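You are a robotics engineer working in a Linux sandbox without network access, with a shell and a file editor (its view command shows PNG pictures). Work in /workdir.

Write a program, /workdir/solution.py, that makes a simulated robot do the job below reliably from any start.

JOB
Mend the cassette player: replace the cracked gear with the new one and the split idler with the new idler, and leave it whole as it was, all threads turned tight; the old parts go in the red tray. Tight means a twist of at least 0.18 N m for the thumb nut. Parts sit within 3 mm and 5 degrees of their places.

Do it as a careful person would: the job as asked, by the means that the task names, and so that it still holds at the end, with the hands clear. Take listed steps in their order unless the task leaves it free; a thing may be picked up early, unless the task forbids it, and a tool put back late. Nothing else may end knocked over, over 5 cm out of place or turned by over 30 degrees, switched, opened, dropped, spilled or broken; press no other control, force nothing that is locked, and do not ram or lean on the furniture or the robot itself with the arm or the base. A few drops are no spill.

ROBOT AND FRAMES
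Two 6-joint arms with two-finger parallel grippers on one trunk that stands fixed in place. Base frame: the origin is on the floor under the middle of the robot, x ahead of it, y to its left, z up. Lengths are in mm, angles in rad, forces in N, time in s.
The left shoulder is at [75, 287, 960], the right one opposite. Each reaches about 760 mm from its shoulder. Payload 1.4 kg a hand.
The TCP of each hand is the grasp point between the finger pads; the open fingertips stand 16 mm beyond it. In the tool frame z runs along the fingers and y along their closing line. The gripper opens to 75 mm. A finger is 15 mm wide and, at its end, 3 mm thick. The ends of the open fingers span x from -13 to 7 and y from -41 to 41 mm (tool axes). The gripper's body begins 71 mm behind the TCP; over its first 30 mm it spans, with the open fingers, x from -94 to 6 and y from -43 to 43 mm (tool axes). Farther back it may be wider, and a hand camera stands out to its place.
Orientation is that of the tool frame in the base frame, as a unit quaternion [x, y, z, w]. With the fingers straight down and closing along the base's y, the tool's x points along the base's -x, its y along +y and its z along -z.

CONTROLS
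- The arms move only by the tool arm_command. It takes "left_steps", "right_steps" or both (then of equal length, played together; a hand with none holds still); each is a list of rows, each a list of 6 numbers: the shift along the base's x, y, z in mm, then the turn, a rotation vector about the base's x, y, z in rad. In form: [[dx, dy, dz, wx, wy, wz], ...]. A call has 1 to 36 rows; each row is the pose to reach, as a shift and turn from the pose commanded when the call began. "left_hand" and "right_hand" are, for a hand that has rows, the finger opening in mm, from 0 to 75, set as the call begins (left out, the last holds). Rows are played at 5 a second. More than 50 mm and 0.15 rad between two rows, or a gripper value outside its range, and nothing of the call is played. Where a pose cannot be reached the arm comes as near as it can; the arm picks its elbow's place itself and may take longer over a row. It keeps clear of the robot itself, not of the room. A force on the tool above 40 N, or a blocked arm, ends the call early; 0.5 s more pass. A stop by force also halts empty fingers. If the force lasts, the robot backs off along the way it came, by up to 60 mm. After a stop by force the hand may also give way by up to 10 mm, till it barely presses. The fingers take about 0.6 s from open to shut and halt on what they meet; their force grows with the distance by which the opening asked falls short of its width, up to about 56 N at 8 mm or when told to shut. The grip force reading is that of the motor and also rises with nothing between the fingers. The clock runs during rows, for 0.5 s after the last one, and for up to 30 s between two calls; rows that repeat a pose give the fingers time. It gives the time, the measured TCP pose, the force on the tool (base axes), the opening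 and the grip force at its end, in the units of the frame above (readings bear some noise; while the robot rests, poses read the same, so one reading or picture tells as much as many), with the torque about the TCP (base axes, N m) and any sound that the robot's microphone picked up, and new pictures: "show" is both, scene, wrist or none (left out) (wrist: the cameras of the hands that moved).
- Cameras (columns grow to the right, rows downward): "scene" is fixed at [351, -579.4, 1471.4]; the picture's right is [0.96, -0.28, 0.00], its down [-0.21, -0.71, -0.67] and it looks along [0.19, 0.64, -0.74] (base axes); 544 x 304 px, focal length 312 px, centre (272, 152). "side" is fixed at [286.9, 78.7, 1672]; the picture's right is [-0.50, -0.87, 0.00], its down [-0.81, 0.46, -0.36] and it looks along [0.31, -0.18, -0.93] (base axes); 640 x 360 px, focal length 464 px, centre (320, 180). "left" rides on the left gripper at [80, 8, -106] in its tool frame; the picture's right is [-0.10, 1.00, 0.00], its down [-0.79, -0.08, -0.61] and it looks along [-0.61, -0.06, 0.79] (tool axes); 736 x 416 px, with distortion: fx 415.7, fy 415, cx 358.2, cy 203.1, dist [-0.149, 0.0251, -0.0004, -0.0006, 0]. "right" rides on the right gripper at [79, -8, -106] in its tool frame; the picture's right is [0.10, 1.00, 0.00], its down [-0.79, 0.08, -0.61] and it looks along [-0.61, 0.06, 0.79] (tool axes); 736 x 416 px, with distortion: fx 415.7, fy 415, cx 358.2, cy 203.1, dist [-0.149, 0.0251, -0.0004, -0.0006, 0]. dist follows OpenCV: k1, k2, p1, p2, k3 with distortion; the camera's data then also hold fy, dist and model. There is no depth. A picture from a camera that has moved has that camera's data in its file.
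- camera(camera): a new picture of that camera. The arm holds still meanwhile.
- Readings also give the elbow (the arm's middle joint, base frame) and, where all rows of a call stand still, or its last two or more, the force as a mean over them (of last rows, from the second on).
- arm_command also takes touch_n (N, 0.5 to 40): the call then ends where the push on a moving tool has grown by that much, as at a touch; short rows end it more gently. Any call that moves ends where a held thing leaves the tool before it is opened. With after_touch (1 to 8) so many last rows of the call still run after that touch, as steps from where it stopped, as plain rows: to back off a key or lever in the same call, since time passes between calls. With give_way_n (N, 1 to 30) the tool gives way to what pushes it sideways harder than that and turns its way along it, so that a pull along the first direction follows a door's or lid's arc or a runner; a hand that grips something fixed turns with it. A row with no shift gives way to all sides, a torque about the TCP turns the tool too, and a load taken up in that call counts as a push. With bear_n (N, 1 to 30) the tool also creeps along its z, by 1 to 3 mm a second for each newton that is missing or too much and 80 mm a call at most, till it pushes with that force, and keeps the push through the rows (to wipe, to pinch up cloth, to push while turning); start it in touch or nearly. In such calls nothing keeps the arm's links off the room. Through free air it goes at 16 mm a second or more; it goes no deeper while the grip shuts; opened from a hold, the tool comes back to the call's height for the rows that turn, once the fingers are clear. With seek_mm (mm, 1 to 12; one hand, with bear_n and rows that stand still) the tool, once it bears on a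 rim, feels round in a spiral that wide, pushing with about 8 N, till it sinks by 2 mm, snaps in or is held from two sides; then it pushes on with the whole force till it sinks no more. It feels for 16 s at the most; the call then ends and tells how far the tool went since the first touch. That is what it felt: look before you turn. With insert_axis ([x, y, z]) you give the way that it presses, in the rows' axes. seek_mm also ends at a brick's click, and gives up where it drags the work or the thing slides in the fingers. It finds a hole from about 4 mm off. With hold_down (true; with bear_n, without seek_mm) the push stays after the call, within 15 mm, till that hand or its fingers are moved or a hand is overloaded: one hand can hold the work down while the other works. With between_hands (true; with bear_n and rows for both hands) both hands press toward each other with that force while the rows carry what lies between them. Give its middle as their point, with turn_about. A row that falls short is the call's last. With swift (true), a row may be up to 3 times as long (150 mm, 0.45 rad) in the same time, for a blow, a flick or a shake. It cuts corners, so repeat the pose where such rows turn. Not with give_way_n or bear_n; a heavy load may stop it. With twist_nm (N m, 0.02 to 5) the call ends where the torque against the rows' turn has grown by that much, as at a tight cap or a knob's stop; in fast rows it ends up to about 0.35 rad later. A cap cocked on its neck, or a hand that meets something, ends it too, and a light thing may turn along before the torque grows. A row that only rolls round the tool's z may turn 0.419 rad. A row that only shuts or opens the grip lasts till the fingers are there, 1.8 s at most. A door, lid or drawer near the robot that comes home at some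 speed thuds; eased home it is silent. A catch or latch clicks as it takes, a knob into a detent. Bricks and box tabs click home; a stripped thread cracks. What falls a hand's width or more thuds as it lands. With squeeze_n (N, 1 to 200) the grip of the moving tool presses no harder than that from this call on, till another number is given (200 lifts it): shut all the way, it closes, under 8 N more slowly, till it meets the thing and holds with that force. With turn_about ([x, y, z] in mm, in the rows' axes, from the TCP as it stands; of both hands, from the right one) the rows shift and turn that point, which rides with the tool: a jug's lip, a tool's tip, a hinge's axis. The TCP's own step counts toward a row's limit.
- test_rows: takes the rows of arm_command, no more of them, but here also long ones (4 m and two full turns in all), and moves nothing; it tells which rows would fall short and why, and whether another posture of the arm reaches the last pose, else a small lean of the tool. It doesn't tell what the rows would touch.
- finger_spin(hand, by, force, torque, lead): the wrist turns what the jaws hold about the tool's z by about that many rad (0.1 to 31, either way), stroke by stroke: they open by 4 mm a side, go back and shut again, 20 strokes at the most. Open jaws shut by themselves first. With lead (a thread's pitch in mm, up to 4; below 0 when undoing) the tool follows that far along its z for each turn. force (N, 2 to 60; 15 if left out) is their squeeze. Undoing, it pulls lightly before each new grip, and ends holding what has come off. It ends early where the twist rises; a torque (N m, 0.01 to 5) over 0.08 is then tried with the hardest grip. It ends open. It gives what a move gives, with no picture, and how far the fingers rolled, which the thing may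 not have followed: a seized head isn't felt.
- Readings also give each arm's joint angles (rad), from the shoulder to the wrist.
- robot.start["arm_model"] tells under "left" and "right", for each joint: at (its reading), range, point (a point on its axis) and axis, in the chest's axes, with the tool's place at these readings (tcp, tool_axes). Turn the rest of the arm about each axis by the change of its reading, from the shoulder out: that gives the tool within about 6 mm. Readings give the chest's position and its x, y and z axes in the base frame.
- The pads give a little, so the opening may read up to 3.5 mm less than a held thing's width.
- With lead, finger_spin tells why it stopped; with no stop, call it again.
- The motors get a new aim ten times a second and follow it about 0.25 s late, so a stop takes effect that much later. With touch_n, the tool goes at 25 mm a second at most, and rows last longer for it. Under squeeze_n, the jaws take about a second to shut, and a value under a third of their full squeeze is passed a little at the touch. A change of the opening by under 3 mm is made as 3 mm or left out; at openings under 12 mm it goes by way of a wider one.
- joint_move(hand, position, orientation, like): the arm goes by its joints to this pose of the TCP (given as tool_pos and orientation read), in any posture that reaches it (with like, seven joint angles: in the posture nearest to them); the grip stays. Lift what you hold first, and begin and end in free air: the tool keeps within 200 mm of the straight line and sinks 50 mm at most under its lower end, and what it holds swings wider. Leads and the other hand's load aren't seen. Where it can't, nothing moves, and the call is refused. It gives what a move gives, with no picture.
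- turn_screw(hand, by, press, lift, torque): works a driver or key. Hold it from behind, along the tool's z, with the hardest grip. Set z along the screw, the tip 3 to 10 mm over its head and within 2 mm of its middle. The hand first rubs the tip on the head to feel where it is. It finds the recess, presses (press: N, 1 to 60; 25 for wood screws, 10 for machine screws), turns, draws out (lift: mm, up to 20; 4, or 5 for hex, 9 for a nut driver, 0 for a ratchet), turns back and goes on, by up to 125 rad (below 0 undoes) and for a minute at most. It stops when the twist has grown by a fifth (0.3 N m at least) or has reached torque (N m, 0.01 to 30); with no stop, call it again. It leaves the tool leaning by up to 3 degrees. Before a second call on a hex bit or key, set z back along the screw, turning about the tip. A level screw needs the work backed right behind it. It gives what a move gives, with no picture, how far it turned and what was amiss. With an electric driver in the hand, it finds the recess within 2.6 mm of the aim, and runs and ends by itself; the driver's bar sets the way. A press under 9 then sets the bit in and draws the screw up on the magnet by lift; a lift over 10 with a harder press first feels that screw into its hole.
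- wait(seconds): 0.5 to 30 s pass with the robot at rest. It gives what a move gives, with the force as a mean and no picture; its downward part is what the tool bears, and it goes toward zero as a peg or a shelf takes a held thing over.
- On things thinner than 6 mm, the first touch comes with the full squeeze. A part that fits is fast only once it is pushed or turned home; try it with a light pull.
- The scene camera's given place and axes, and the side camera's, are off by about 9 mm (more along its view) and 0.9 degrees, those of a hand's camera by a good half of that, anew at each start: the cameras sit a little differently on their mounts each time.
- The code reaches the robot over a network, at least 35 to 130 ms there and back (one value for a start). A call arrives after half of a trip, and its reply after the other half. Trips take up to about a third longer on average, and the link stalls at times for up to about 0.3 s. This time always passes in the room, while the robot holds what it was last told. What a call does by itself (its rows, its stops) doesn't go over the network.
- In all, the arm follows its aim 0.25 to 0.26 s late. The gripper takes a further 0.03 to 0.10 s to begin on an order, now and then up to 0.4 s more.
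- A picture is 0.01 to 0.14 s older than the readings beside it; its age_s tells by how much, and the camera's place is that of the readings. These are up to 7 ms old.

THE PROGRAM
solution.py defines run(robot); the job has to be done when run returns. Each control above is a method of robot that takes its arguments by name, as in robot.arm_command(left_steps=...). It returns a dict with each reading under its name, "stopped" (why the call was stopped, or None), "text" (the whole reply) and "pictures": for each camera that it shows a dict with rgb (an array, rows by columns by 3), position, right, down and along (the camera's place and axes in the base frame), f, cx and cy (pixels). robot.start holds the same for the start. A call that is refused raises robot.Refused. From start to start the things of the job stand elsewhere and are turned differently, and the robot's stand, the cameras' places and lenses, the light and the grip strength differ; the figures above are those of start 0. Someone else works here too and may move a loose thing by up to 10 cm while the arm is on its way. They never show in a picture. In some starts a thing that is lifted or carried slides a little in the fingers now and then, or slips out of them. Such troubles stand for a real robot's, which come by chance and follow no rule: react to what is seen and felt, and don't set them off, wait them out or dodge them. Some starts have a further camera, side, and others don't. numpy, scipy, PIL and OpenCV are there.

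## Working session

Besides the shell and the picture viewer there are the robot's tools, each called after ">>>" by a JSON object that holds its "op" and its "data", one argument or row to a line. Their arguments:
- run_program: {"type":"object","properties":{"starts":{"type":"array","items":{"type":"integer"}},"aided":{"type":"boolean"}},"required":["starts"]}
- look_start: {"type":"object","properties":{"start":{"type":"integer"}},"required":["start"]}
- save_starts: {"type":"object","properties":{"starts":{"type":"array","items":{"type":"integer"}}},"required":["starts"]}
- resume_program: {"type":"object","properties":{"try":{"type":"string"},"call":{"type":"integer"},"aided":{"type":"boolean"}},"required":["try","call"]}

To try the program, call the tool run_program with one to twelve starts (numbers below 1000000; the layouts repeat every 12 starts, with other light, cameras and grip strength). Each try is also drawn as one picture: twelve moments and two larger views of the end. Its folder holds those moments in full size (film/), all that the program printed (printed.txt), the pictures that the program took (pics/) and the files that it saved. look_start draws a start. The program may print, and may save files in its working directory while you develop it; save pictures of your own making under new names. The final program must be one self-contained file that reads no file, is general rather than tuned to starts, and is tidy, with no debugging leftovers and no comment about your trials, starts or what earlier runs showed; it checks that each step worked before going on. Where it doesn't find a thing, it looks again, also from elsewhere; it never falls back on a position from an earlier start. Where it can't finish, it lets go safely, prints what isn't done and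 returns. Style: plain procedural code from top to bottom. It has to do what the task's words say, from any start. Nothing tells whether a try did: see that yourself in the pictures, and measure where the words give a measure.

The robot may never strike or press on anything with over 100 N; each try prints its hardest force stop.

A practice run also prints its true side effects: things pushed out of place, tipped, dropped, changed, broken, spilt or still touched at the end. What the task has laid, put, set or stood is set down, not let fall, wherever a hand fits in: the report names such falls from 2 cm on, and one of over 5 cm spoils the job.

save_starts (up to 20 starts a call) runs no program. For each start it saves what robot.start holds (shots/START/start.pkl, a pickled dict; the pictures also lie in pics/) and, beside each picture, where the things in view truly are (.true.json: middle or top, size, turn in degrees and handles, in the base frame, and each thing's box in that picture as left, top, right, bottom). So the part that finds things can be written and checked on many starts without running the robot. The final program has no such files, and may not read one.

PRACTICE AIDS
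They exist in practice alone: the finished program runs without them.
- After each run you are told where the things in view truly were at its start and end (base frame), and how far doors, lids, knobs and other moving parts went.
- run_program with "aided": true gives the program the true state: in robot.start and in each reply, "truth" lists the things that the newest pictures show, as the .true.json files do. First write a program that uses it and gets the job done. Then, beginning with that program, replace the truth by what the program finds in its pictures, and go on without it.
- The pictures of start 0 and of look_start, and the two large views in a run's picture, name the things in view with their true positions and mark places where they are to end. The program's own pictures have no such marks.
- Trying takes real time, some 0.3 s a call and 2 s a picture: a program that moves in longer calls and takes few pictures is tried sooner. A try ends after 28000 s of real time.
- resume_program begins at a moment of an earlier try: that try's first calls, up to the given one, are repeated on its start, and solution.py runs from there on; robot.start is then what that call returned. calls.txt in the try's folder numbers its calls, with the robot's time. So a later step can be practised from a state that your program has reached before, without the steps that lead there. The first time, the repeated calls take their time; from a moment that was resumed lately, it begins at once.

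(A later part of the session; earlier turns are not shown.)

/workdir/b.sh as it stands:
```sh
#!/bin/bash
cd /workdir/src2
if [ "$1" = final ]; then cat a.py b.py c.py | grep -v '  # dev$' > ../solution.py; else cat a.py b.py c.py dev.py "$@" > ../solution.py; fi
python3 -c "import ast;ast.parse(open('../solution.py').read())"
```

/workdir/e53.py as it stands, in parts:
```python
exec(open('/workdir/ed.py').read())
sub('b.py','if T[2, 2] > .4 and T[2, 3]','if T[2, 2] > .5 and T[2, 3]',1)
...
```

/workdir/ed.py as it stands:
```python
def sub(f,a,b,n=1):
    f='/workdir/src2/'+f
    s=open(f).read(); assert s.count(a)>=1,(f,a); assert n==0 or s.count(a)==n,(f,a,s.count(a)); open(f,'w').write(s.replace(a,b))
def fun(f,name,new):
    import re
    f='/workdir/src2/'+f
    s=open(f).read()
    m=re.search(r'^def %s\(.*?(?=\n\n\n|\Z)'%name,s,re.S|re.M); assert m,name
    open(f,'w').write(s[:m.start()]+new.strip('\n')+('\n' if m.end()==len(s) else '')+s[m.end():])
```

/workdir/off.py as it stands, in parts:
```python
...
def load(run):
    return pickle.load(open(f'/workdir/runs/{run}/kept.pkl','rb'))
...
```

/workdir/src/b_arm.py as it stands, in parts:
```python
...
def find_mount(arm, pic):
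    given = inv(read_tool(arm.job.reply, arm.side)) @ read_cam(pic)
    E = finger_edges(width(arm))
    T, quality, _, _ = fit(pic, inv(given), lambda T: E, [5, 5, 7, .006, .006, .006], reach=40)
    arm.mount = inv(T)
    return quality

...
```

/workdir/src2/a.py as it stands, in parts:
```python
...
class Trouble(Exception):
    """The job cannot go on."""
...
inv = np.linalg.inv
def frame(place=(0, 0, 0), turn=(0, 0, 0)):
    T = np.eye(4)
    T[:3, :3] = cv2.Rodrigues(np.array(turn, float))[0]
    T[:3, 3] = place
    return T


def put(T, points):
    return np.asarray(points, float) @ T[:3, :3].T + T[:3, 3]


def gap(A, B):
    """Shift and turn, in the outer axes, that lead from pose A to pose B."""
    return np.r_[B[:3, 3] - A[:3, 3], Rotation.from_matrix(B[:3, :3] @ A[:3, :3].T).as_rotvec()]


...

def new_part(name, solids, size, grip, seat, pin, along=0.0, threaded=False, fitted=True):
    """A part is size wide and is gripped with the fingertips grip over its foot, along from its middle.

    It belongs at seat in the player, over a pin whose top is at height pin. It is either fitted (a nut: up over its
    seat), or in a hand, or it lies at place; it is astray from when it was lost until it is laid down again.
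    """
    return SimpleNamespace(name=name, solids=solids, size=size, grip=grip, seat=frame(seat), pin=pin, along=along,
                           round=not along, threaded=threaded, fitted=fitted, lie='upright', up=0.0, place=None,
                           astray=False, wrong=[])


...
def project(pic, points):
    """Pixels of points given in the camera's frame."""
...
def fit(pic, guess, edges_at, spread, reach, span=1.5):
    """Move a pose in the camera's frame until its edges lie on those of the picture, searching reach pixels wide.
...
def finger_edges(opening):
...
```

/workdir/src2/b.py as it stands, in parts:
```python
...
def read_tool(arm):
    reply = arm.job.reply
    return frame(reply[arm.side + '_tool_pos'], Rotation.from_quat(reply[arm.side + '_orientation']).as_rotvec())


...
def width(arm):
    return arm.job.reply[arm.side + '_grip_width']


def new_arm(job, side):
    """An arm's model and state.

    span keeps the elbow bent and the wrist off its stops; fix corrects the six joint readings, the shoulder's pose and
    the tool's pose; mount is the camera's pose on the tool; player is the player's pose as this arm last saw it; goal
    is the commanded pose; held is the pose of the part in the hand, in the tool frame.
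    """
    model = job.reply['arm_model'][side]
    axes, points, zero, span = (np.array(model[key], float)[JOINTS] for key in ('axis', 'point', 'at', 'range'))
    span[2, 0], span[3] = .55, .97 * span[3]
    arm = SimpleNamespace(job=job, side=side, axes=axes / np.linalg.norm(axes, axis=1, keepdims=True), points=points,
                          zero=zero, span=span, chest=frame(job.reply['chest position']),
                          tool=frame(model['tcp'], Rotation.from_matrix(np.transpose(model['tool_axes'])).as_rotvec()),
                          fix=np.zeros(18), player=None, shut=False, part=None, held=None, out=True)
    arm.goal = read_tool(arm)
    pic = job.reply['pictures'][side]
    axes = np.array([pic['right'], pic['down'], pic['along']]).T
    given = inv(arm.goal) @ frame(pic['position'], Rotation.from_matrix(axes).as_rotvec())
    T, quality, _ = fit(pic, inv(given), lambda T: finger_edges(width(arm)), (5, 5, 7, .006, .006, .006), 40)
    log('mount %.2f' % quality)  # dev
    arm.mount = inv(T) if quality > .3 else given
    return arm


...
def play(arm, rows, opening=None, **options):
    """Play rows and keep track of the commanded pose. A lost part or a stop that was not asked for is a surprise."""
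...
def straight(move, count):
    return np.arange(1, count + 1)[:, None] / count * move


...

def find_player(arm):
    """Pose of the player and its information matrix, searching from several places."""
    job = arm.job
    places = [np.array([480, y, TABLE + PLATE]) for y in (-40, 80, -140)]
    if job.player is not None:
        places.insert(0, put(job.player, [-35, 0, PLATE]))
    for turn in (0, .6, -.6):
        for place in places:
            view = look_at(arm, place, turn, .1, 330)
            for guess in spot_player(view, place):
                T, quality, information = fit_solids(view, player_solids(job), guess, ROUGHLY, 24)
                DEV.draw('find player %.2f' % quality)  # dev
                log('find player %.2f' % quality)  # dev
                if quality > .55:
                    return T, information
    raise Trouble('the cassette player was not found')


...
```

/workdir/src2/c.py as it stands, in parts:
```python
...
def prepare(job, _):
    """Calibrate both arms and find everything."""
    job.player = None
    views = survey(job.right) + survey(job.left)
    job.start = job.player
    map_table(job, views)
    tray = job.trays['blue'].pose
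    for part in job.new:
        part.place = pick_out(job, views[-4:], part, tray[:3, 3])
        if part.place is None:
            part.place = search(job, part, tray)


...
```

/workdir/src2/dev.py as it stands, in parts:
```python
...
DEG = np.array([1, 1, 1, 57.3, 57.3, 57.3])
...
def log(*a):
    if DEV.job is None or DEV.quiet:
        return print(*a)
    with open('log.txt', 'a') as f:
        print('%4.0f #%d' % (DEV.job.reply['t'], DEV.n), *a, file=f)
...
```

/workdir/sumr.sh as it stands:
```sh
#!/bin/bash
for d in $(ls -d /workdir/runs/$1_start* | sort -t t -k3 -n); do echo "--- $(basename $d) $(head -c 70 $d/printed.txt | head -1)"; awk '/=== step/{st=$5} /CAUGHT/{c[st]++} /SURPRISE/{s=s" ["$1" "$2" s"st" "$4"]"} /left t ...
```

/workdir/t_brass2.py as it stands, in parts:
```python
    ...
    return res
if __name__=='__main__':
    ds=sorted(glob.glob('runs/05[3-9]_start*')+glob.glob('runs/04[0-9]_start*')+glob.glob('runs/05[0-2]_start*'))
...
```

```bash
cd /workdir; grep -h " mount " runs/0[3-6]*/log.txt | awk '{print $NF}' | sort | uniq -c | tr '\n' ';'; grep -h "^mount" runs/0[3-6]*/printed.txt | awk '{print $NF}' | sort | uniq -c | tr '\n' ';'; echo; cat > t_mount.py <<'EOF'
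from off import *
import json
ims=[]
for side in ('left','right'):
    pic=json.load(open(f'runs/061_start300/pics/000_{side}.json')); pic['rgb']=cv2.imread(f'runs/061_start300/pics/000_{side}.png')[:,:,::-1].copy()
    job=pickle.load(open('runs/062_start300/ck0.pkl','rb'))[0]
    arm=getattr(job,side); pic=job.reply['pictures'][side]
    axes = np.array([pic['right'], pic['down'], pic['along']]).T
    given = inv(arm.goal) @ frame(pic['position'], Rotation.from_matrix(axes).as_rotvec())
    print(side,gap(given,arm.mount)*DEG, width(arm))
    im=(255*(pic['rgb'][:,:,::-1]/255.)**.6).astype(np.uint8)
    for M,col in ((given,(0,0,255)),(arm.mount,(0,255,0))):
        for p in project(pic,put(inv(M),finger_edges(width(arm))[:,:3])): cv2.circle(im,tuple(p.astype(int).tolist()),1,col,-1)
    ims.append(im)
cv2.imwrite('v.png',np.hstack(ims))
EOF
python3 t_mount.py; ls shots | wc -l
```

```text
      1 0.35;      1 0.69;      2 0.70;      2 0.72;      3 0.73;      3 0.74;      3 0.75;      7 0.76;     10 0.77;     11 0.78;     12 0.79;     15 0.80;     23 0.81;     21 0.82;     34 0.83;     23 0.84;      9 0.85;      1 1037;      1 1272;      2 368;      1 370;      1 377;      1 379;      1 380;      1 382;      1 385;      2 387;      1 388;      1 389;      1 390;      2 393;      2 394;      1 395;      2 396;      2 397;      1 398;      4 399;      5 400;      1 402;      2 403;      3 404;      3 405;      4 406;      1 407;      1 408;      2 409;      1 410;      1 411;      1 413;      2 414;      2 415;      1 418;      1 419;      1 420;      1 422;      1 423;      2 424;      1 431;      1 437;      1 441;      1 443;      2 444;      2 461;      1 466;      1 468;      1 469;      1 472;      1 473;      2 474;      1 475;      1 476;      2 477;      1 478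;      1 479;      3 480;      2 482;      4 483;      1 485;      2 486;      2 487;      1 488;      1 490;      1 491;      2 493;      1 494;      1 495;      1 497;      2 499;      1 500;      1 501;      1 502;      3 503;      3 504;      1 505;      1 506;      1 507;      1 510;      3 512;      1 514;      1 515;      1 516;      1 518;      2 519;      1 521;      1 522;      1 523;      2 524;      1 526;      2 527;      2 529;      1 532;      2 534;      1 535;      1 537;      1 538;      1 541;      2 542;      1 543;      1 544;      1 545;      1 549;      2 553;      1 554;      1 555;      3 559;      2 560;      2 562;      2 563;      1 564;      3 566;      1 567;      1 568;      1 569;      1 570;      1 571;      3 572;      1 573;      2 574;      2 576;      1 577;      2 578;      1 579;      4 580;      1 581;      3 582;      2 584;      1 585;      1 586;      1 587;      1 589;      2 590;      1 594;      1 595;      1 596;      2 597;      1 598;      1 600;      1 601;      1 603;      5 604;      1 607;      3 608;      3 610;      2 611;      1 612;      4 613;      1 615;      3 616;      2 617;      1 619;      1 620;      1 621;      1 622;      1 624;      1 625;      2 626;      2 627;      1 628;      1 629;      2 630;      1 632;      2 633;      1 634;      1 635;      1 636;      1 637;      4 638;      2 645;      1 646;      1 648;      1 649;      3 650;      1 651;      2 652;      1 653;      3 656;      2 658;      1 659;      1 662;      1 663;      2 664;      1 665;      1 666;      2 667;      1 668;      1 671;      1 674;      2 675;      1 676;      1 677;      1 678;      2 679;      4 680;      1 681;      1 682;      1 683;      1 685;      1 687;      1 688;      1 690;      1 694;      2 695;      1 697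;      1 700;      1 702;      1 704;      1 706;      2 707;      1 708;      1 713;      1 714;      1 716;      1 717;      1 721;      1 723;      1 726;      2 727;      2 728;      1 731;      1 732;      1 746;      3 750;      2 752;      1 756;      1 758;      2 761;      1 765;      2 771;      1 772;      1 776;      2 777;      2 778;      1 788;      1 789;      1 792;      1 794;      2 797;      1 801;      1 802;      2 805;      2 806;      2 807;      2 808;      1 817;      1 820;      1 822;      1 824;      1 825;      1 826;      1 827;      1 828;      1 831;      1 832;      1 833;      2 834;      1 838;      1 843;      2 845;      3 855;      1 857;      1 865;      1 869;      1 874;      1 875;      1 877;      1 880;      1 884;      1 891;      1 893;      1 896;      1 901;      1 919;      1 927;      1 929;      1 935;      1 940;      1 951;      1 960;      1 963;      1 967;      1 979;      1 984;      1 985;
left [ 4.7  0.1  2.2 -0.1  0.1  0. ] 75.0
right [-4.3 -2.8  9.4  0.3  0.2 -0.2] 75.0
32
```

View /workdir/v.png

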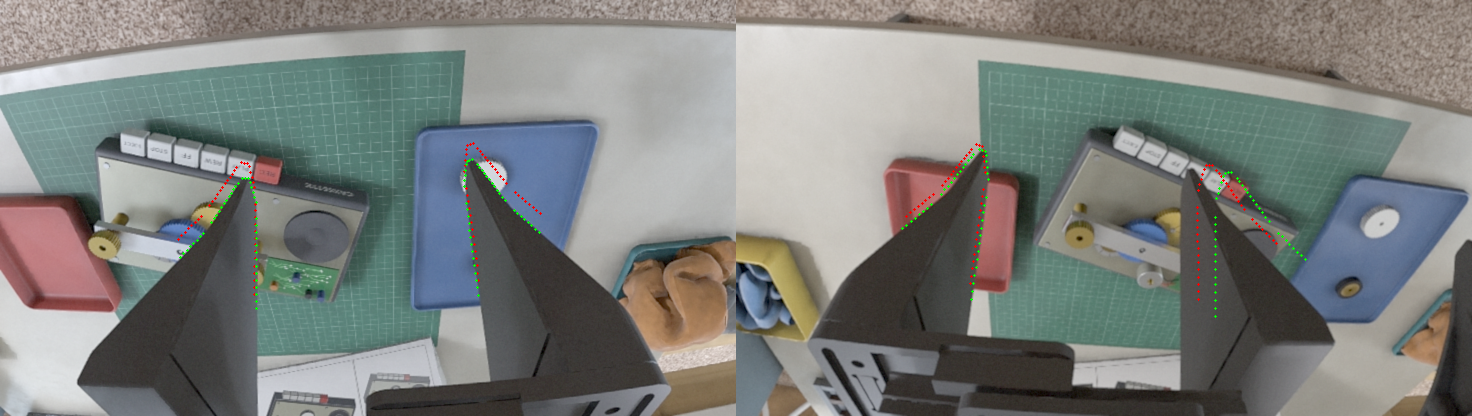

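```bash
cd /workdir; cat > t_mount.py <<'EOF'
from off import *
import glob,time
from multiprocessing import Pool
def work(f):
    try: job=pickle.load(open(f,'rb'))[0]
    except Exception: return []
    if job.reply['t']>1: return []
    out=[]
    for arm in job.arms:
        pic=job.reply['pictures'][arm.side]
        axes = np.array([pic['right'], pic['down'], pic['along']]).T
        given = inv(arm.goal) @ frame(pic['position'], Rotation.from_matrix(axes).as_rotvec())
        t0=time.time()
        fits=[fit(pic, inv(given) @ frame(s), lambda T: finger_edges(width(arm)), (5, 5, 7, .006, .006, .006), 20) for s in product((-6,0,6),repeat=3)]
        T,q,_=max(fits,key=lambda f:f[1])
        d=[np.linalg.norm(gap(T,F[0])[:3]) for F in fits]
        wrong=max([F[1] for F,x in zip(fits,d) if x>1.5],default=0)
        tipdiff=np.linalg.norm(put(T,[0,0,16])-put(inv(arm.mount),[0,0,16]))
        out.append((f.split('/')[1],arm.side,q,wrong,sum(x<1.5 for x in d),tipdiff,np.linalg.norm(gap(inv(T),arm.mount)[:3]),time.time()-t0,gap(given,inv(T))[:3]))
    return out
if __name__=='__main__':
    with Pool(2) as P: R=sum(P.map(work,sorted(glob.glob('runs/0[3-6]*/ck0.pkl'))),[])
    a=np.array([r[2:8] for r in R]); print(len(R)); np.set_printoptions(precision=2)
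    print(np.percentile(a,[0,2,10,50,90,98,100],axis=0)); print(np.abs([r[8] for r in R]).max(0), np.std([r[8] for r in R],0))
    for r in R:
        if r[5]>.4 or r[3]>.6 or r[2]<.7: print(r)
EOF
python3 t_mount.py | cut -c1-220 | head -40
```

```text
180
[[ 0.69  0.32  4.    0.    0.    0.18]
 [ 0.73  0.36  7.    0.    0.    0.18]
 [ 0.76  0.42 10.    0.    0.01  0.18]
 [ 0.81  0.48 15.5   0.01  0.02  0.19]
 [ 0.84  0.54 21.    0.03  0.04  0.2 ]
 [ 0.85  0.59 24.    0.12  0.17  0.21]
 [ 0.85  0.62 25.   27.19 26.99  0.23]]
[11.9   8.71 13.58] [4.28 3.19 5.24]
('037_start29', 'left', np.float64(0.7974219190301829), np.float64(0.6076670492173203), np.int64(15), np.float64(0.017821347874525495), np.float64(0.022602270538669648), 0.19819402694702148, array([ 1.28, -6.09, -1.64]))
('050_start214', 'left', np.float64(0.6864841958050099), np.float64(0.5014235325324133), np.int64(16), np.float64(0.014389451044504016), np.float64(0.01772670269107436), 0.18874478340148926, array([-3.75, -2.81,  1.99]))
('051_start222', 'left', np.float64(0.8001533023949893), np.float64(0.6241720249811259), np.int64(11), np.float64(0.0004555013095854152), np.float64(0.0005936199209682184), 0.18582749366760254, array([ 3.12,  3.2 , -2.29
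('059_start258', 'right', np.float64(0.8286608591363795), np.float64(0.6079983137153572), np.int64(19), np.float64(0.021196314959121946), np.float64(0.0256195115064926), 0.2253279685974121, array([ 2.18, -1.98, -3.94]))
('062_start300', 'right', np.float64(0.8067183501096021), np.float64(0.44157175336342613), np.int64(9), np.float64(27.185616321391358), np.float64(26.993682333942083), 0.19182515144348145, array([  9.28,   1.59, -13.58])
```

```bash
cd /workdir; cat > /tmp/p.py <<'EOF'
exec(open('/workdir/ed.py').read())
sub('b.py','''                          fix=np.zeros(18), player=None, shut=False, part=None, held=None, out=True)
    arm.goal = read_tool(arm)
    pic = job.reply['pictures'][side]
    axes = np.array([pic['right'], pic['down'], pic['along']]).T
    given = inv(arm.goal) @ frame(pic['position'], Rotation.from_matrix(axes).as_rotvec())
    T, quality, _ = fit(pic, inv(given), lambda T: finger_edges(width(arm)), (5, 5, 7, .006, .006, .006), 40)
    log('mount %.2f' % quality)  # dev
    arm.mount = inv(T) if quality > .3 else given
    return arm
''','''                          fix=np.zeros(18), mount=None, player=None, shut=False, part=None, held=None, out=True)
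    arm.goal = read_tool(arm)
    return arm
''',1)
sub('b.py','''def find_player(arm):''','''def find_mount(arm):
    """Pose of the hand camera on the tool, from where it shows the open fingers; if unclear, over other ground."""
    for aside in np.array([0, 30, 30, 30, 30]) * np.sign(arm.points[0, 1]):
        play(arm, straight([0, aside, 0, 0, 0, 0], 3), 75)
        pic = play(arm, np.zeros((2, 6)), show='wrist')['pictures'][arm.side]
        axes = np.array([pic['right'], pic['down'], pic['along']]).T
        given = inv(frame(pic['position'], Rotation.from_matrix(axes).as_rotvec())) @ read_tool(arm)
        fits = [fit(pic, given @ frame(shift), lambda T: finger_edges(width(arm)), (5, 5, 7, .006, .006, .006), 20)
                for shift in product((-7, 0, 7), repeat=3)]
        T, quality, _ = max(fits, key=lambda f: f[1])
        log('mount %.2f' % quality, width(arm), gap(given, T)[:3])  # dev
        if quality > .65:
            return inv(T)
    raise Trouble(f'the {arm.side} camera does not show the fingers')


def find_player(arm):''',1)
sub('c.py','''    job.player = None
    views = survey''','''    job.player = None
    for arm in job.arms:
        arm.mount = find_mount(arm)
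    views = survey''',1)
sub('a.py','''def new_part(name, solids, size, grip, seat, pin, along=0.0, threaded=False, fitted=True):''','''def new_part(name, solids, size, grip, seat, pin, along=0.0, threaded=False, fitted=True):''',1)
EOF
python3 /tmp/p.py; ./b.sh; grep -n "arm.mount\|\.mount" src2/[abc].py | cut -c1-140
```

```text
src2/b.py:247:    return SimpleNamespace(pic=pic, cam=tool_pose(arm) @ arm.mount, hidden=finger_mask(pic, arm.mount, width(arm)))
src2/b.py:261:        cam = T @ arm.mount
src2/c.py:485:        arm.mount = find_mount(arm)
```

>>> {"op": "run_program", "data": {
  "starts": [300,313,314,315,316,317,318,319,320,321,322,323]
}}

```text
start 300: the program ran to its end; ended at 1813 s after 1121 calls; force stops 0; side effects: none; picture: runs/063_start300/film.png
truly, at the start (base frame, mm): cassette player middle [487.0, -31.0, 776.0], turned -109.0 degrees; gear middle [460.0, 215.0, 748.0], turned -90.0 degrees; idler middle [572.0, 236.0, 748.0], turned 14.0 degrees; reel wheel middle [484.0, -67.0, 782.0], turned -109.0 degrees; bridge bar middle [484.0, -67.0, 797.0], turned -109.0 degrees; thumb nut middle [505.0, -6.0, 808.0], turned -109.0 degrees; thumb nut middle [463.0, -129.0, 808.0], turned -109.0 degrees; cracked gear middle [471.0, -37.0, 777.0], turned -109.0 degrees; split idler middle [497.0, -93.0, 777.0], turned -109.0 degrees; deck scrap top [526.0, -260.0, 744.0], turned -93.0 degrees; blue tray middle [525.0, 235.0, 746.0], turned -90.0 degrees; red tray middle [526.0, -260.0, 752.0], turned -93.0 degrees
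truly, at the end (base frame, mm): cassette player middle [465.0, -18.0, 776.0], turned -106.0 degrees; gear middle [450.0, -25.0, 777.0], turned -154.0 degrees; idler middle [478.0, -79.0, 777.0], turned -22.0 degrees; reel wheel middle [464.0, -54.0, 782.0], turned -123.0 degrees; bridge bar middle [465.0, -53.0, 797.0], turned -106.0 degrees; thumb nut middle [482.0, 9.0, 808.0], turned 93.0 degrees; thumb nut middle [446.0, -116.0, 808.0], turned 78.0 degrees; cracked gear middle [512.0, -257.0, 748.0], turned -151.0 degrees; split idler middle [564.0, -237.0, 748.0], turned 22.0 degrees; deck scrap top [529.0, -260.0, 744.0], turned -93.0 degrees; red tray middle [529.0, -260.0, 752.0], turned -93.0 degrees; blue tray middle [525.0, 235.0, 746.0], turned -90.0 degrees; orange t-shirt middle [641.0, 483.0, 781.0], its own corners (two of the hem, then the upper outer ends) [[640.0, 472.0, 783.0], [648.0, 476.0, 745.0], [660.0, 543.0, 745.0], [698.0, 440.0, 745.0]], the middle of its top edge [702.0, 488.0, 746.0], 17% lying open

start 313: the program ran to its end; ended at 1692 s after 1007 calls; force stops 0; side effects: none; picture: runs/063_start313/film.png
truly, at the start (base frame, mm): cassette player middle [538.0, -99.0, 776.0], turned -146.0 degrees; gear middle [410.0, 154.0, 748.0], turned -90.0 degrees; idler middle [533.0, 231.0, 748.0], turned -61.0 degrees; reel wheel middle [515.0, -127.0, 782.0], turned -146.0 degrees; bridge bar middle [515.0, -127.0, 797.0], turned -146.0 degrees; thumb nut middle [568.0, -90.0, 808.0], turned -146.0 degrees; thumb nut middle [461.0, -163.0, 808.0], turned -146.0 degrees; cracked gear middle [522.0, -95.0, 777.0], turned -146.0 degrees; split idler middle [509.0, -155.0, 777.0], turned -146.0 degrees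; deck scrap top [471.0, -333.0, 744.0], turned -100.0 degrees; blue tray middle [475.0, 174.0, 746.0], turned -90.0 degrees; red tray middle [471.0, -333.0, 752.0], turned -100.0 degrees
truly, at the end (base frame, mm): cassette player middle [512.0, -100.0, 776.0], turned -146.0 degrees; gear middle [496.0, -95.0, 777.0], turned -24.0 degrees; idler middle [483.0, -155.0, 777.0], turned 1.0 degrees; reel wheel middle [489.0, -127.0, 782.0], turned -138.0 degrees; bridge bar middle [489.0, -126.0, 797.0], turned -146.0 degrees; thumb nut middle [542.0, -90.0, 808.0], turned -110.0 degrees; thumb nut middle [435.0, -163.0, 808.0], turned -112.0 degrees; cracked gear middle [462.0, -333.0, 748.0], turned -172.0 degrees; split idler middle [512.0, -315.0, 748.0], turned -162.0 degrees; deck scrap top [472.0, -333.0, 744.0], turned -100.0 degrees; red tray middle [472.0, -333.0, 752.0], turned -100.0 degrees; blue tray middle [475.0, 175.0, 746.0], turned -90.0 degrees; orange t-shirt middle [591.0, 433.0, 781.0], its own corners (two of the hem, then the upper outer ends) [[590.0, 422.0, 783.0], [598.0, 426.0, 745.0], [610.0, 493.0, 745.0], [648.0, 390.0, 745.0]], the middle of its top edge [652.0, 438.0, 746.0], 17% lying open; teal tray middle [600.0, 440.0, 746.0], turned -90.0 degrees

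start 314: the program ran to its end; ended at 1702 s after 993 calls; force stops 0; side effects: none; picture: runs/063_start314/film.png
truly, at the start (base frame, mm): cassette player middle [473.0, -35.0, 776.0], turned -70.0 degrees; gear middle [460.0, 215.0, 748.0], turned -90.0 degrees; idler middle [572.0, 262.0, 748.0], turned 106.0 degrees; reel wheel middle [493.0, -65.0, 782.0], turned -70.0 degrees; bridge bar middle [493.0, -65.0, 797.0], turned -70.0 degrees; thumb nut middle [471.0, -4.0, 808.0], turned -70.0 degrees; thumb nut middle [516.0, -126.0, 808.0], turned -70.0 degrees; cracked gear middle [464.0, -50.0, 777.0], turned -70.0 degrees; split idler middle [519.0, -77.0, 777.0], turned -70.0 degrees; deck scrap top [531.0, -281.0, 744.0], turned -86.0 degrees; blue tray middle [525.0, 235.0, 746.0], turned -90.0 degrees; red tray middle [531.0, -281.0, 752.0], turned -86.0 degrees
truly, at the end (base frame, mm): cassette player middle [447.0, -59.0, 776.0], turned -70.0 degrees; gear middle [438.0, -73.0, 777.0], turned 145.0 degrees; idler middle [494.0, -101.0, 777.0], turned -86.0 degrees; reel wheel middle [467.0, -88.0, 782.0], turned -69.0 degrees; bridge bar middle [468.0, -87.0, 797.0], turned -70.0 degrees; thumb nut middle [445.0, -27.0, 808.0], turned -33.0 degrees; thumb nut middle [490.0, -150.0, 808.0], turned -44.0 degrees; cracked gear middle [511.0, -281.0, 748.0], turned -31.0 degrees; split idler middle [561.0, -300.0, 748.0], turned -175.0 degrees; deck scrap top [531.0, -282.0, 744.0], turned -86.0 degrees; blue tray middle [525.0, 235.0, 746.0], turned -90.0 degrees; red tray middle [531.0, -282.0, 752.0], turned -86.0 degrees; orange t-shirt middle [641.0, 483.0, 781.0], its own corners (two of the hem, then the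 upper outer ends) [[640.0, 472.0, 783.0], [648.0, 476.0, 745.0], [660.0, 543.0, 745.0], [698.0, 440.0, 745.0]], the middle of its top edge [702.0, 488.0, 746.0], 17% lying open

start 315: the program ran to its end; ended at 1713 s after 1007 calls; force stops 0; side effects: none; picture: runs/063_start315/film.png
truly, at the start (base frame, mm): cassette player middle [474.0, -36.0, 776.0], turned -75.0 degrees; gear middle [294.0, 203.0, 748.0], turned -85.0 degrees; idler middle [408.0, 216.0, 748.0], turned -136.0 degrees; reel wheel middle [492.0, -68.0, 782.0], turned -75.0 degrees; bridge bar middle [492.0, -68.0, 797.0], turned -75.0 degrees; thumb nut middle [475.0, -5.0, 808.0], turned -75.0 degrees; thumb nut middle [508.0, -131.0, 808.0], turned -75.0 degrees; cracked gear middle [464.0, -50.0, 777.0], turned -75.0 degrees; split idler middle [517.0, -83.0, 777.0], turned -75.0 degrees; deck scrap top [383.0, -267.0, 744.0], turned -93.0 degrees; blue tray middle [357.0, 228.0, 746.0], turned -85.0 degrees; red tray middle [383.0, -267.0, 752.0], turned -93.0 degrees
truly, at the end (base frame, mm): cassette player middle [452.0, -40.0, 776.0], turned -75.0 degrees; gear middle [443.0, -54.0, 777.0], turned -120.0 degrees; idler middle [495.0, -87.0, 777.0], turned -138.0 degrees; reel wheel middle [470.0, -72.0, 782.0], turned -75.0 degrees; bridge bar middle [469.0, -73.0, 797.0], turned -75.0 degrees; thumb nut middle [453.0, -9.0, 808.0], turned -96.0 degrees; thumb nut middle [486.0, -135.0, 808.0], turned -44.0 degrees; cracked gear middle [377.0, -267.0, 748.0], turned -27.0 degrees; split idler middle [421.0, -296.0, 748.0], turned 10.0 degrees; deck scrap top [383.0, -268.0, 744.0], turned -93.0 degrees; red tray middle [383.0, -268.0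, 752.0], turned -93.0 degrees; blue tray middle [358.0, 229.0, 746.0], turned -85.0 degrees; orange t-shirt middle [491.0, 483.0, 781.0], its own corners (two of the hem, then the upper outer ends) [[490.0, 472.0, 783.0], [498.0, 476.0, 745.0], [510.0, 543.0, 745.0], [548.0, 441.0, 745.0]], the middle of its top edge [552.0, 488.0, 746.0], 17% lying open; teal tray middle [500.0, 490.0, 746.0], turned -90.0 degrees; yellow tub middle [510.0, -542.0, 762.0], turned -90.0 degrees

start 316: the program ran to its end; ended at 1743 s after 1082 calls; force stops 0; side effects: none; picture: runs/063_start316/film.png
truly, at the start (base frame, mm): cassette player middle [485.0, -110.0, 776.0], turned -93.0 degrees; gear middle [499.0, 153.0, 748.0], turned -86.0 degrees; idler middle [545.0, 233.0, 748.0], turned 56.0 degrees; reel wheel middle [492.0, -146.0, 782.0], turned -93.0 degrees; bridge bar middle [492.0, -146.0, 797.0], turned -93.0 degrees; thumb nut middle [496.0, -81.0, 808.0], turned -93.0 degrees; thumb nut middle [488.0, -211.0, 808.0], turned -93.0 degrees; cracked gear middle [472.0, -121.0, 777.0], turned -93.0 degrees; split idler middle [511.0, -168.0, 777.0], turned -93.0 degrees; deck scrap top [572.0, -328.0, 744.0], turned -86.0 degrees; red tray middle [572.0, -328.0, 752.0], turned -86.0 degrees; blue tray middle [563.0, 177.0, 746.0], turned -86.0 degrees
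truly, at the end (base frame, mm): cassette player middle [465.0, -117.0, 776.0], turned -93.0 degrees; gear middle [451.0, -128.0, 777.0], turned 29.0 degrees; idler middle [492.0, -175.0, 777.0], turned 34.0 degrees; reel wheel middle [472.0, -153.0, 782.0], turned -92.0 degrees; bridge bar middle [472.0, -154.0, 797.0], turned -93.0 degrees; thumb nut middle [476.0, -88.0, 808.0], turned -55.0 degrees; thumb nut middle [469.0, -218.0, 808.0], turned 106.0 degrees; cracked gear middle [538.0, -327.0, 748.0], turned -87.0 degrees; split idler middle [597.0, -309.0, 748.0], turned -59.0 degrees; deck scrap top [572.0, -328.0, 744.0], turned -86.0 degrees; red tray middle [572.0, -328.0, 752.0], turned -86.0 degrees; blue tray middle [564.0, 177.0, 746.0], turned -86.0 degrees

start 317: the program ran to its end; ended at 1639 s after 990 calls; force stops 0; side effects: none; picture: runs/063_start317/film.png
truly, at the start (base frame, mm): cassette player middle [474.0, -84.0, 776.0], turned -98.0 degrees; gear middle [412.0, 168.0, 748.0], turned -100.0 degrees; idler middle [470.0, 125.0, 748.0], turned -23.0 degrees; reel wheel middle [478.0, -120.0, 782.0], turned -98.0 degrees; bridge bar middle [478.0, -120.0, 797.0], turned -98.0 degrees; thumb nut middle [487.0, -56.0, 808.0], turned -98.0 degrees; thumb nut middle [469.0, -184.0, 808.0], turned -98.0 degrees; cracked gear middle [460.0, -93.0, 777.0], turned -98.0 degrees; split idler middle [495.0, -143.0, 777.0], turned -98.0 degrees; deck scrap top [544.0, -317.0, 744.0], turned -96.0 degrees; red tray middle [544.0, -317.0, 752.0], turned -96.0 degrees; blue tray middle [480.0, 177.0, 746.0], turned -100.0 degrees
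truly, at the end (base frame, mm): cassette player middle [451.0, -86.0, 776.0], turned -99.0 degrees; gear middle [436.0, -94.0, 777.0], turned 33.0 degrees; idler middle [471.0, -145.0, 777.0], turned -137.0 degrees; reel wheel middle [454.0, -122.0, 782.0], turned -99.0 degrees; bridge bar middle [455.0, -121.0, 797.0], turned -99.0 degrees; thumb nut middle [464.0, -58.0, 808.0], turned -67.0 degrees; thumb nut middle [443.0, -186.0, 808.0], turned -70.0 degrees; cracked gear middle [524.0, -315.0, 748.0], turned -44.0 degrees; split idler middle [570.0, -343.0, 748.0], turned 149.0 degrees; deck scrap top [544.0, -319.0, 744.0], turned -96.0 degrees; blue tray middle [479.0, 177.0, 746.0], turned -99.0 degrees; red tray middle [544.0, -319.0, 752.0], turned -96.0 degrees; orange t-shirt middle [641.0, 433.0, 781.0], its own corners (two of the hem, then the upper outer ends) [[640.0, 422.0, 783.0], [648.0, 426.0, 745.0], [660.0, 493.0, 745.0], [698.0, 390.0, 745.0]], the middle of its top edge [702.0, 438.0, 746.0], 17% lying open; teal tray middle [650.0, 440.0, 746.0], turned -90.0 degrees

start 318: the program ran to its end; ended at 1608 s after 980 calls; force stops 0; side effects: none; picture: runs/063_start318/film.png
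truly, at the start (base frame, mm): cassette player middle [524.0, 76.0, 776.0], turned -53.0 degrees; gear middle [460.0, 315.0, 748.0], turned -90.0 degrees; idler middle [470.0, 384.0, 748.0], turned 94.0 degrees; reel wheel middle [552.0, 53.0, 782.0], turned -53.0 degrees; bridge bar middle [552.0, 53.0, 797.0], turned -53.0 degrees; thumb nut middle [513.0, 105.0, 808.0], turned -53.0 degrees; thumb nut middle [591.0, 1.0, 808.0], turned -53.0 degrees; cracked gear middle [520.0, 59.0, 777.0], turned -53.0 degrees; split idler middle [581.0, 49.0, 777.0], turned -53.0 degrees; deck scrap top [534.0, -183.0, 744.0], turned -85.0 degrees; blue tray middle [525.0, 335.0, 746.0], turned -90.0 degrees; red tray middle [534.0, -183.0, 752.0], turned -85.0 degrees
truly, at the end (base frame, mm): cassette player middle [513.0, 71.0, 776.0], turned -56.0 degrees; gear middle [509.0, 55.0, 777.0], turned -117.0 degrees; idler middle [569.0, 41.0, 777.0], turned 31.0 degrees; reel wheel middle [540.0, 47.0, 782.0], turned -91.0 degrees; bridge bar middle [540.0, 48.0, 797.0], turned -56.0 degrees; thumb nut middle [504.0, 101.0, 808.0], turned -29.0 degrees; thumb nut middle [576.0, -7.0, 808.0], turned -25.0 degrees; cracked gear middle [515.0, -184.0, 748.0], turned 165.0 degrees; split idler middle [570.0, -198.0, 748.0], turned -69.0 degrees; deck scrap top [535.0, -183.0, 744.0], turned -85.0 degrees; blue tray middle [525.0, 335.0, 746.0], turned -90.0 degrees; red tray middle [535.0, -183.0, 752.0], turned -85.0 degrees; yellow tub middle [660.0, -442.0, 762.0], turned -90.0 degrees

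start 319: the program ran to its end; ended at 1660 s after 968 calls; force stops 0; side effects: none; picture: runs/063_start319/film.png
truly, at the start (base frame, mm): cassette player middle [487.0, 50.0, 776.0], turned -96.0 degrees; gear middle [410.0, 265.0, 748.0], turned -90.0 degrees; idler middle [491.0, 288.0, 748.0], turned -20.0 degrees; reel wheel middle [492.0, 14.0, 782.0], turned -96.0 degrees; bridge bar middle [492.0, 14.0, 797.0], turned -96.0 degrees; thumb nut middle [499.0, 79.0, 808.0], turned -96.0 degrees; thumb nut middle [485.0, -51.0, 808.0], turned -96.0 degrees; cracked gear middle [473.0, 40.0, 777.0], turned -96.0 degrees; split idler middle [510.0, -9.0, 777.0], turned -96.0 degrees; deck scrap top [496.0, -219.0, 744.0], turned -95.0 degrees; red tray middle [496.0, -219.0, 752.0], turned -95.0 degrees; blue tray middle [475.0, 285.0, 746.0], turned -90.0 degrees
truly, at the end (base frame, mm): cassette player middle [456.0, 34.0, 776.0], turned -97.0 degrees; gear middle [442.0, 25.0, 777.0], turned -154.0 degrees; idler middle [478.0, -24.0, 777.0], turned -70.0 degrees; reel wheel middle [461.0, -2.0, 782.0], turned -107.0 degrees; bridge bar middle [462.0, -1.0, 797.0], turned -97.0 degrees; thumb nut middle [469.0, 63.0, 808.0], turned -62.0 degrees; thumb nut middle [453.0, -66.0, 808.0], turned -80.0 degrees; cracked gear middle [480.0, -219.0, 748.0], turned -163.0 degrees; split idler middle [536.0, -197.0, 748.0], turned -136.0 degrees; deck scrap top [496.0, -218.0, 744.0], turned -95.0 degrees; blue tray middle [475.0, 285.0, 746.0], turned -90.0 degrees; red tray middle [496.0, -218.0, 752.0], turned -95.0 degrees; orange t-shirt middle [591.0, 533.0, 781.0], its own corners (two of the hem, then the upper outer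 ends) [[590.0, 522.0, 783.0], [598.0, 526.0, 745.0], [610.0, 593.0, 745.0], [648.0, 490.0, 745.0]], the middle of its top edge [652.0, 538.0, 746.0], 17% lying open; teal tray middle [600.0, 540.0, 746.0], turned -90.0 degrees; yellow tub middle [610.0, -492.0, 762.0], turned -90.0 degrees

start 320: the program ran to its end; ended at 1597 s after 923 calls; force stops 0; side effects: none; picture: runs/063_start320/film.png
truly, at the start (base frame, mm): cassette player middle [491.0, 78.0, 776.0], turned -66.0 degrees; gear middle [360.0, 315.0, 748.0], turned -90.0 degrees; idler middle [396.0, 384.0, 748.0], turned -34.0 degrees; reel wheel middle [513.0, 50.0, 782.0], turned -66.0 degrees; bridge bar middle [513.0, 50.0, 797.0], turned -66.0 degrees; thumb nut middle [486.0, 109.0, 808.0], turned -66.0 degrees; thumb nut middle [540.0, -9.0, 808.0], turned -66.0 degrees; cracked gear middle [483.0, 63.0, 777.0], turned -66.0 degrees; split idler middle [540.0, 40.0, 777.0], turned -66.0 degrees; deck scrap top [422.0, -157.0, 744.0], turned -84.0 degrees; red tray middle [422.0, -157.0, 752.0], turned -84.0 degrees; blue tray middle [425.0, 335.0, 746.0], turned -90.0 degrees
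truly, at the end (base frame, mm): cassette player middle [462.0, 72.0, 776.0], turned -66.0 degrees; gear middle [455.0, 56.0, 777.0], turned -137.0 degrees; idler middle [511.0, 33.0, 777.0], turned -96.0 degrees; reel wheel middle [484.0, 44.0, 782.0], turned -66.0 degrees; bridge bar middle [484.0, 43.0, 797.0], turned -66.0 degrees; thumb nut middle [457.0, 103.0, 808.0], turned -33.0 degrees; thumb nut middle [511.0, -16.0, 808.0], turned 47.0 degrees; cracked gear middle [411.0, -161.0, 748.0], turned -154.0 degrees; split idler middle [466.0, -180.0, 748.0], turned -58.0 degrees; deck scrap top [422.0, -157.0, 744.0], turned -84.0 degrees; blue tray middle [426.0, 334.0, 746.0], turned -90.0 degrees; red tray middle [422.0, -157.0, 752.0], turned -84.0 degrees; yellow tub middle [560.0, -442.0, 762.0], turned -90.0 degrees

start 321: the program ran to its end; ended at 1797 s after 1070 calls; force stops 0; side effects: none; picture: runs/063_start321/film.png
truly, at the start (base frame, mm): cassette player middle [514.0, -93.0, 776.0], turned -106.0 degrees; gear middle [510.0, 165.0, 748.0], turned -90.0 degrees; idler middle [529.0, 235.0, 748.0], turned 130.0 degrees; reel wheel middle [513.0, -129.0, 782.0], turned -106.0 degrees; bridge bar middle [513.0, -129.0, 797.0], turned -106.0 degrees; thumb nut middle [530.0, -66.0, 808.0], turned -106.0 degrees; thumb nut middle [495.0, -191.0, 808.0], turned -106.0 degrees; cracked gear middle [498.0, -100.0, 777.0], turned -106.0 degrees; split idler middle [527.0, -154.0, 777.0], turned -106.0 degrees; deck scrap top [604.0, -331.0, 744.0], turned -79.0 degrees; blue tray middle [575.0, 185.0, 746.0], turned -90.0 degrees; red tray middle [604.0, -331.0, 752.0], turned -79.0 degrees
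truly, at the end (base frame, mm): cassette player middle [491.0, -109.0, 776.0], turned -103.0 degrees; gear middle [477.0, -117.0, 777.0], turned -126.0 degrees; idler middle [508.0, -170.0, 777.0], turned 135.0 degrees; reel wheel middle [493.0, -145.0, 782.0], turned -102.0 degrees; bridge bar middle [493.0, -146.0, 797.0], turned -102.0 degrees; thumb nut middle [507.0, -82.0, 808.0], turned -80.0 degrees; thumb nut middle [478.0, -209.0, 808.0], turned -70.0 degrees; cracked gear middle [571.0, -331.0, 748.0], turned 161.0 degrees; split idler middle [627.0, -313.0, 748.0], turned -54.0 degrees; deck scrap top [607.0, -332.0, 744.0], turned -78.0 degrees; red tray middle [607.0, -332.0, 752.0], turned -78.0 degrees; blue tray middle [575.0, 185.0, 746.0], turned -90.0 degrees; orange t-shirt middle [691.0, 433.0, 781.0], its own corners (two of the hem, then the upper outer ends) [[690.0, 422.0, 783.0], [698.0, 426.0, 745.0], [710.0, 492.0, 745.0], [748.0, 390.0, 745.0]], the middle of its top edge [752.0, 438.0, 746.0], 17% lying open; teal tray middle [700.0, 440.0, 746.0], turned -90.0 degrees

start 322: the program ran to its end; ended at 1684 s after 997 calls; force stops 0; side effects: none; picture: runs/063_start322/film.png
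truly, at the start (base frame, mm): cassette player middle [461.0, -96.0, 776.0], turned -94.0 degrees; gear middle [457.0, 150.0, 748.0], turned -88.0 degrees; idler middle [558.0, 154.0, 748.0], turned -137.0 degrees; reel wheel middle [468.0, -131.0, 782.0], turned -94.0 degrees; bridge bar middle [468.0, -131.0, 797.0], turned -94.0 degrees; thumb nut middle [472.0, -66.0, 808.0], turned -94.0 degrees; thumb nut middle [463.0, -196.0, 808.0], turned -94.0 degrees; cracked gear middle [447.0, -106.0, 777.0], turned -94.0 degrees; split idler middle [487.0, -153.0, 777.0], turned -94.0 degrees; deck scrap top [526.0, -333.0, 744.0], turned -93.0 degrees; red tray middle [526.0, -333.0, 752.0], turned -93.0 degrees; blue tray middle [521.0, 173.0, 746.0], turned -88.0 degrees
truly, at the end (base frame, mm): cassette player middle [448.0, -94.0, 776.0], turned -94.0 degrees; gear middle [434.0, -104.0, 777.0], turned -154.0 degrees; idler middle [474.0, -151.0, 777.0], turned 128.0 degrees; reel wheel middle [455.0, -129.0, 782.0], turned -94.0 degrees; bridge bar middle [454.0, -130.0, 797.0], turned -94.0 degrees; thumb nut middle [459.0, -64.0, 808.0], turned -60.0 degrees; thumb nut middle [451.0, -194.0, 808.0], turned -56.0 degrees; cracked gear middle [506.0, -328.0, 748.0], turned -170.0 degrees; split idler middle [553.0, -356.0, 748.0], turned 180.0 degrees; deck scrap top [526.0, -333.0, 744.0], turned -93.0 degrees; red tray middle [526.0, -333.0, 752.0], turned -93.0 degrees; blue tray middle [522.0, 173.0, 746.0], turned -88.0 degrees; orange t-shirt middle [641.0, 433.0, 781.0], its own corners (two of the hem, then the upper outer ends) [[640.0, 422.0, 783.0], [648.0, 426.0, 745.0], [660.0, 493.0, 745.0], [698.0, 390.0, 745.0]], the middle of its top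 edge [702.0, 438.0, 746.0], 17% lying open

start 323: the program ran to its end; ended at 1592 s after 949 calls; force stops 0; side effects: none; picture: runs/063_start323/film.png
truly, at the start (base frame, mm): cassette player middle [464.0, -104.0, 776.0], turned -88.0 degrees; gear middle [410.0, 160.0, 748.0], turned -96.0 degrees; idler middle [529.0, 191.0, 748.0], turned 59.0 degrees; reel wheel middle [474.0, -138.0, 782.0], turned -88.0 degrees; bridge bar middle [474.0, -138.0, 797.0], turned -88.0 degrees; thumb nut middle [471.0, -73.0, 808.0], turned -88.0 degrees; thumb nut middle [477.0, -203.0, 808.0], turned -88.0 degrees; cracked gear middle [451.0, -115.0, 777.0], turned -88.0 degrees; split idler middle [495.0, -158.0, 777.0], turned -88.0 degrees; deck scrap top [475.0, -325.0, 744.0], turned -90.0 degrees; red tray middle [475.0, -325.0, 752.0], turned -90.0 degrees; blue tray middle [476.0, 174.0, 746.0], turned -96.0 degrees
truly, at the end (base frame, mm): cassette player middle [464.0, -104.0, 776.0], turned -87.0 degrees; gear middle [452.0, -115.0, 777.0], turned 95.0 degrees; idler middle [497.0, -158.0, 777.0], turned -125.0 degrees; reel wheel middle [475.0, -138.0, 782.0], turned -79.0 degrees; bridge bar middle [476.0, -138.0, 797.0], turned -87.0 degrees; thumb nut middle [472.0, -73.0, 808.0], turned -56.0 degrees; thumb nut middle [478.0, -203.0, 808.0], turned -52.0 degrees; cracked gear middle [475.0, -323.0, 748.0], turned -178.0 degrees; split idler middle [431.0, -297.0, 748.0], turned -132.0 degrees; deck scrap top [475.0, -326.0, 744.0], turned -90.0 degrees; red tray middle [475.0, -326.0, 752.0], turned -90.0 degrees; blue tray middle [477.0, 173.0, 746.0], turned -96.0 degrees; orange t-shirt middle [591.0, 433.0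, 781.0], its own corners (two of the hem, then the upper outer ends) [[590.0, 422.0, 783.0], [598.0, 426.0, 745.0], [610.0, 493.0, 745.0], [648.0, 390.0, 745.0]], the middle of its top edge [652.0, 438.0, 746.0], 17% lying open; teal tray middle [600.0, 440.0, 746.0], turned -90.0 degrees
```

```bash
cd /workdir && ./sumr.sh 063 2>&1 | tail -60; wc -l src2/*.py; cat b.sh
```

```text
--- 063_start300 
 [835 #148 s8 part] [LEFT s11] [1033 #200 s11 part] [1042 #222 s11 lie] [SETTLE s11] [floor s11 33.5] [SLID] [1077 #244 s11 part] [1088 #268 s11 lie] [floor s11 2.6] [floor s11 2.7] caught s8:1 caught s12:1
--- 063_start313 
 caught s6:1
--- 063_start314 
 caught s6:1 caught s9:1
--- 063_start315 
 caught s11:5 caught s12:3
--- 063_start316 
 [LEFT s1] [339 #77 s1 part] [LEFT s1] [367 #82 s1 way] [LEFT s1] [394 #87 s1 way] [LEFT s1] [419 #92 s1 way] caught s12:1
--- 063_start317 
 [floor s12 3.0] caught s12:2
--- 063_start318 
 caught s9:1 caught s12:1
--- 063_start319 
 [1017 #206 s11 part] caught s6:2 caught s9:1
--- 063_start320 

--- 063_start321 
 [LEFT s10] [1064 #182 s10 part] [floor s12 2.7] caught s8:1 caught s11:9
--- 063_start322 
 caught s6:1 caught s11:5 caught s12:2
--- 063_start323 
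 caught s6:1 caught s11:1 caught s12:1
   574 src2/a.py
   640 src2/b.py
   645 src2/c.py
   139 src2/dev.py
    48 src2/x_drop.py
    21 src2/x_edge.py
    15 src2/x_flip.py
     7 src2/x_joint.py
    22 src2/x_lost.py
    14 src2/x_prep.py
    11 src2/x_seek.py
    10 src2/x_shift.py
    23 src2/x_slip.py
     5 src2/x_stop.py
    38 src2/x_tight.py
    25 src2/x_torque.py
     5 src2/x_two.py
  2242 total
#!/bin/bash
cd /workdir/src2
if [ "$1" = final ]; then cat a.py b.py c.py | grep -v '  # dev$' > ../solution.py; else cat a.py b.py c.py dev.py "$@" > ../solution.py; fi
python3 -c "import ast;ast.parse(open('../solution.py').read())"
```

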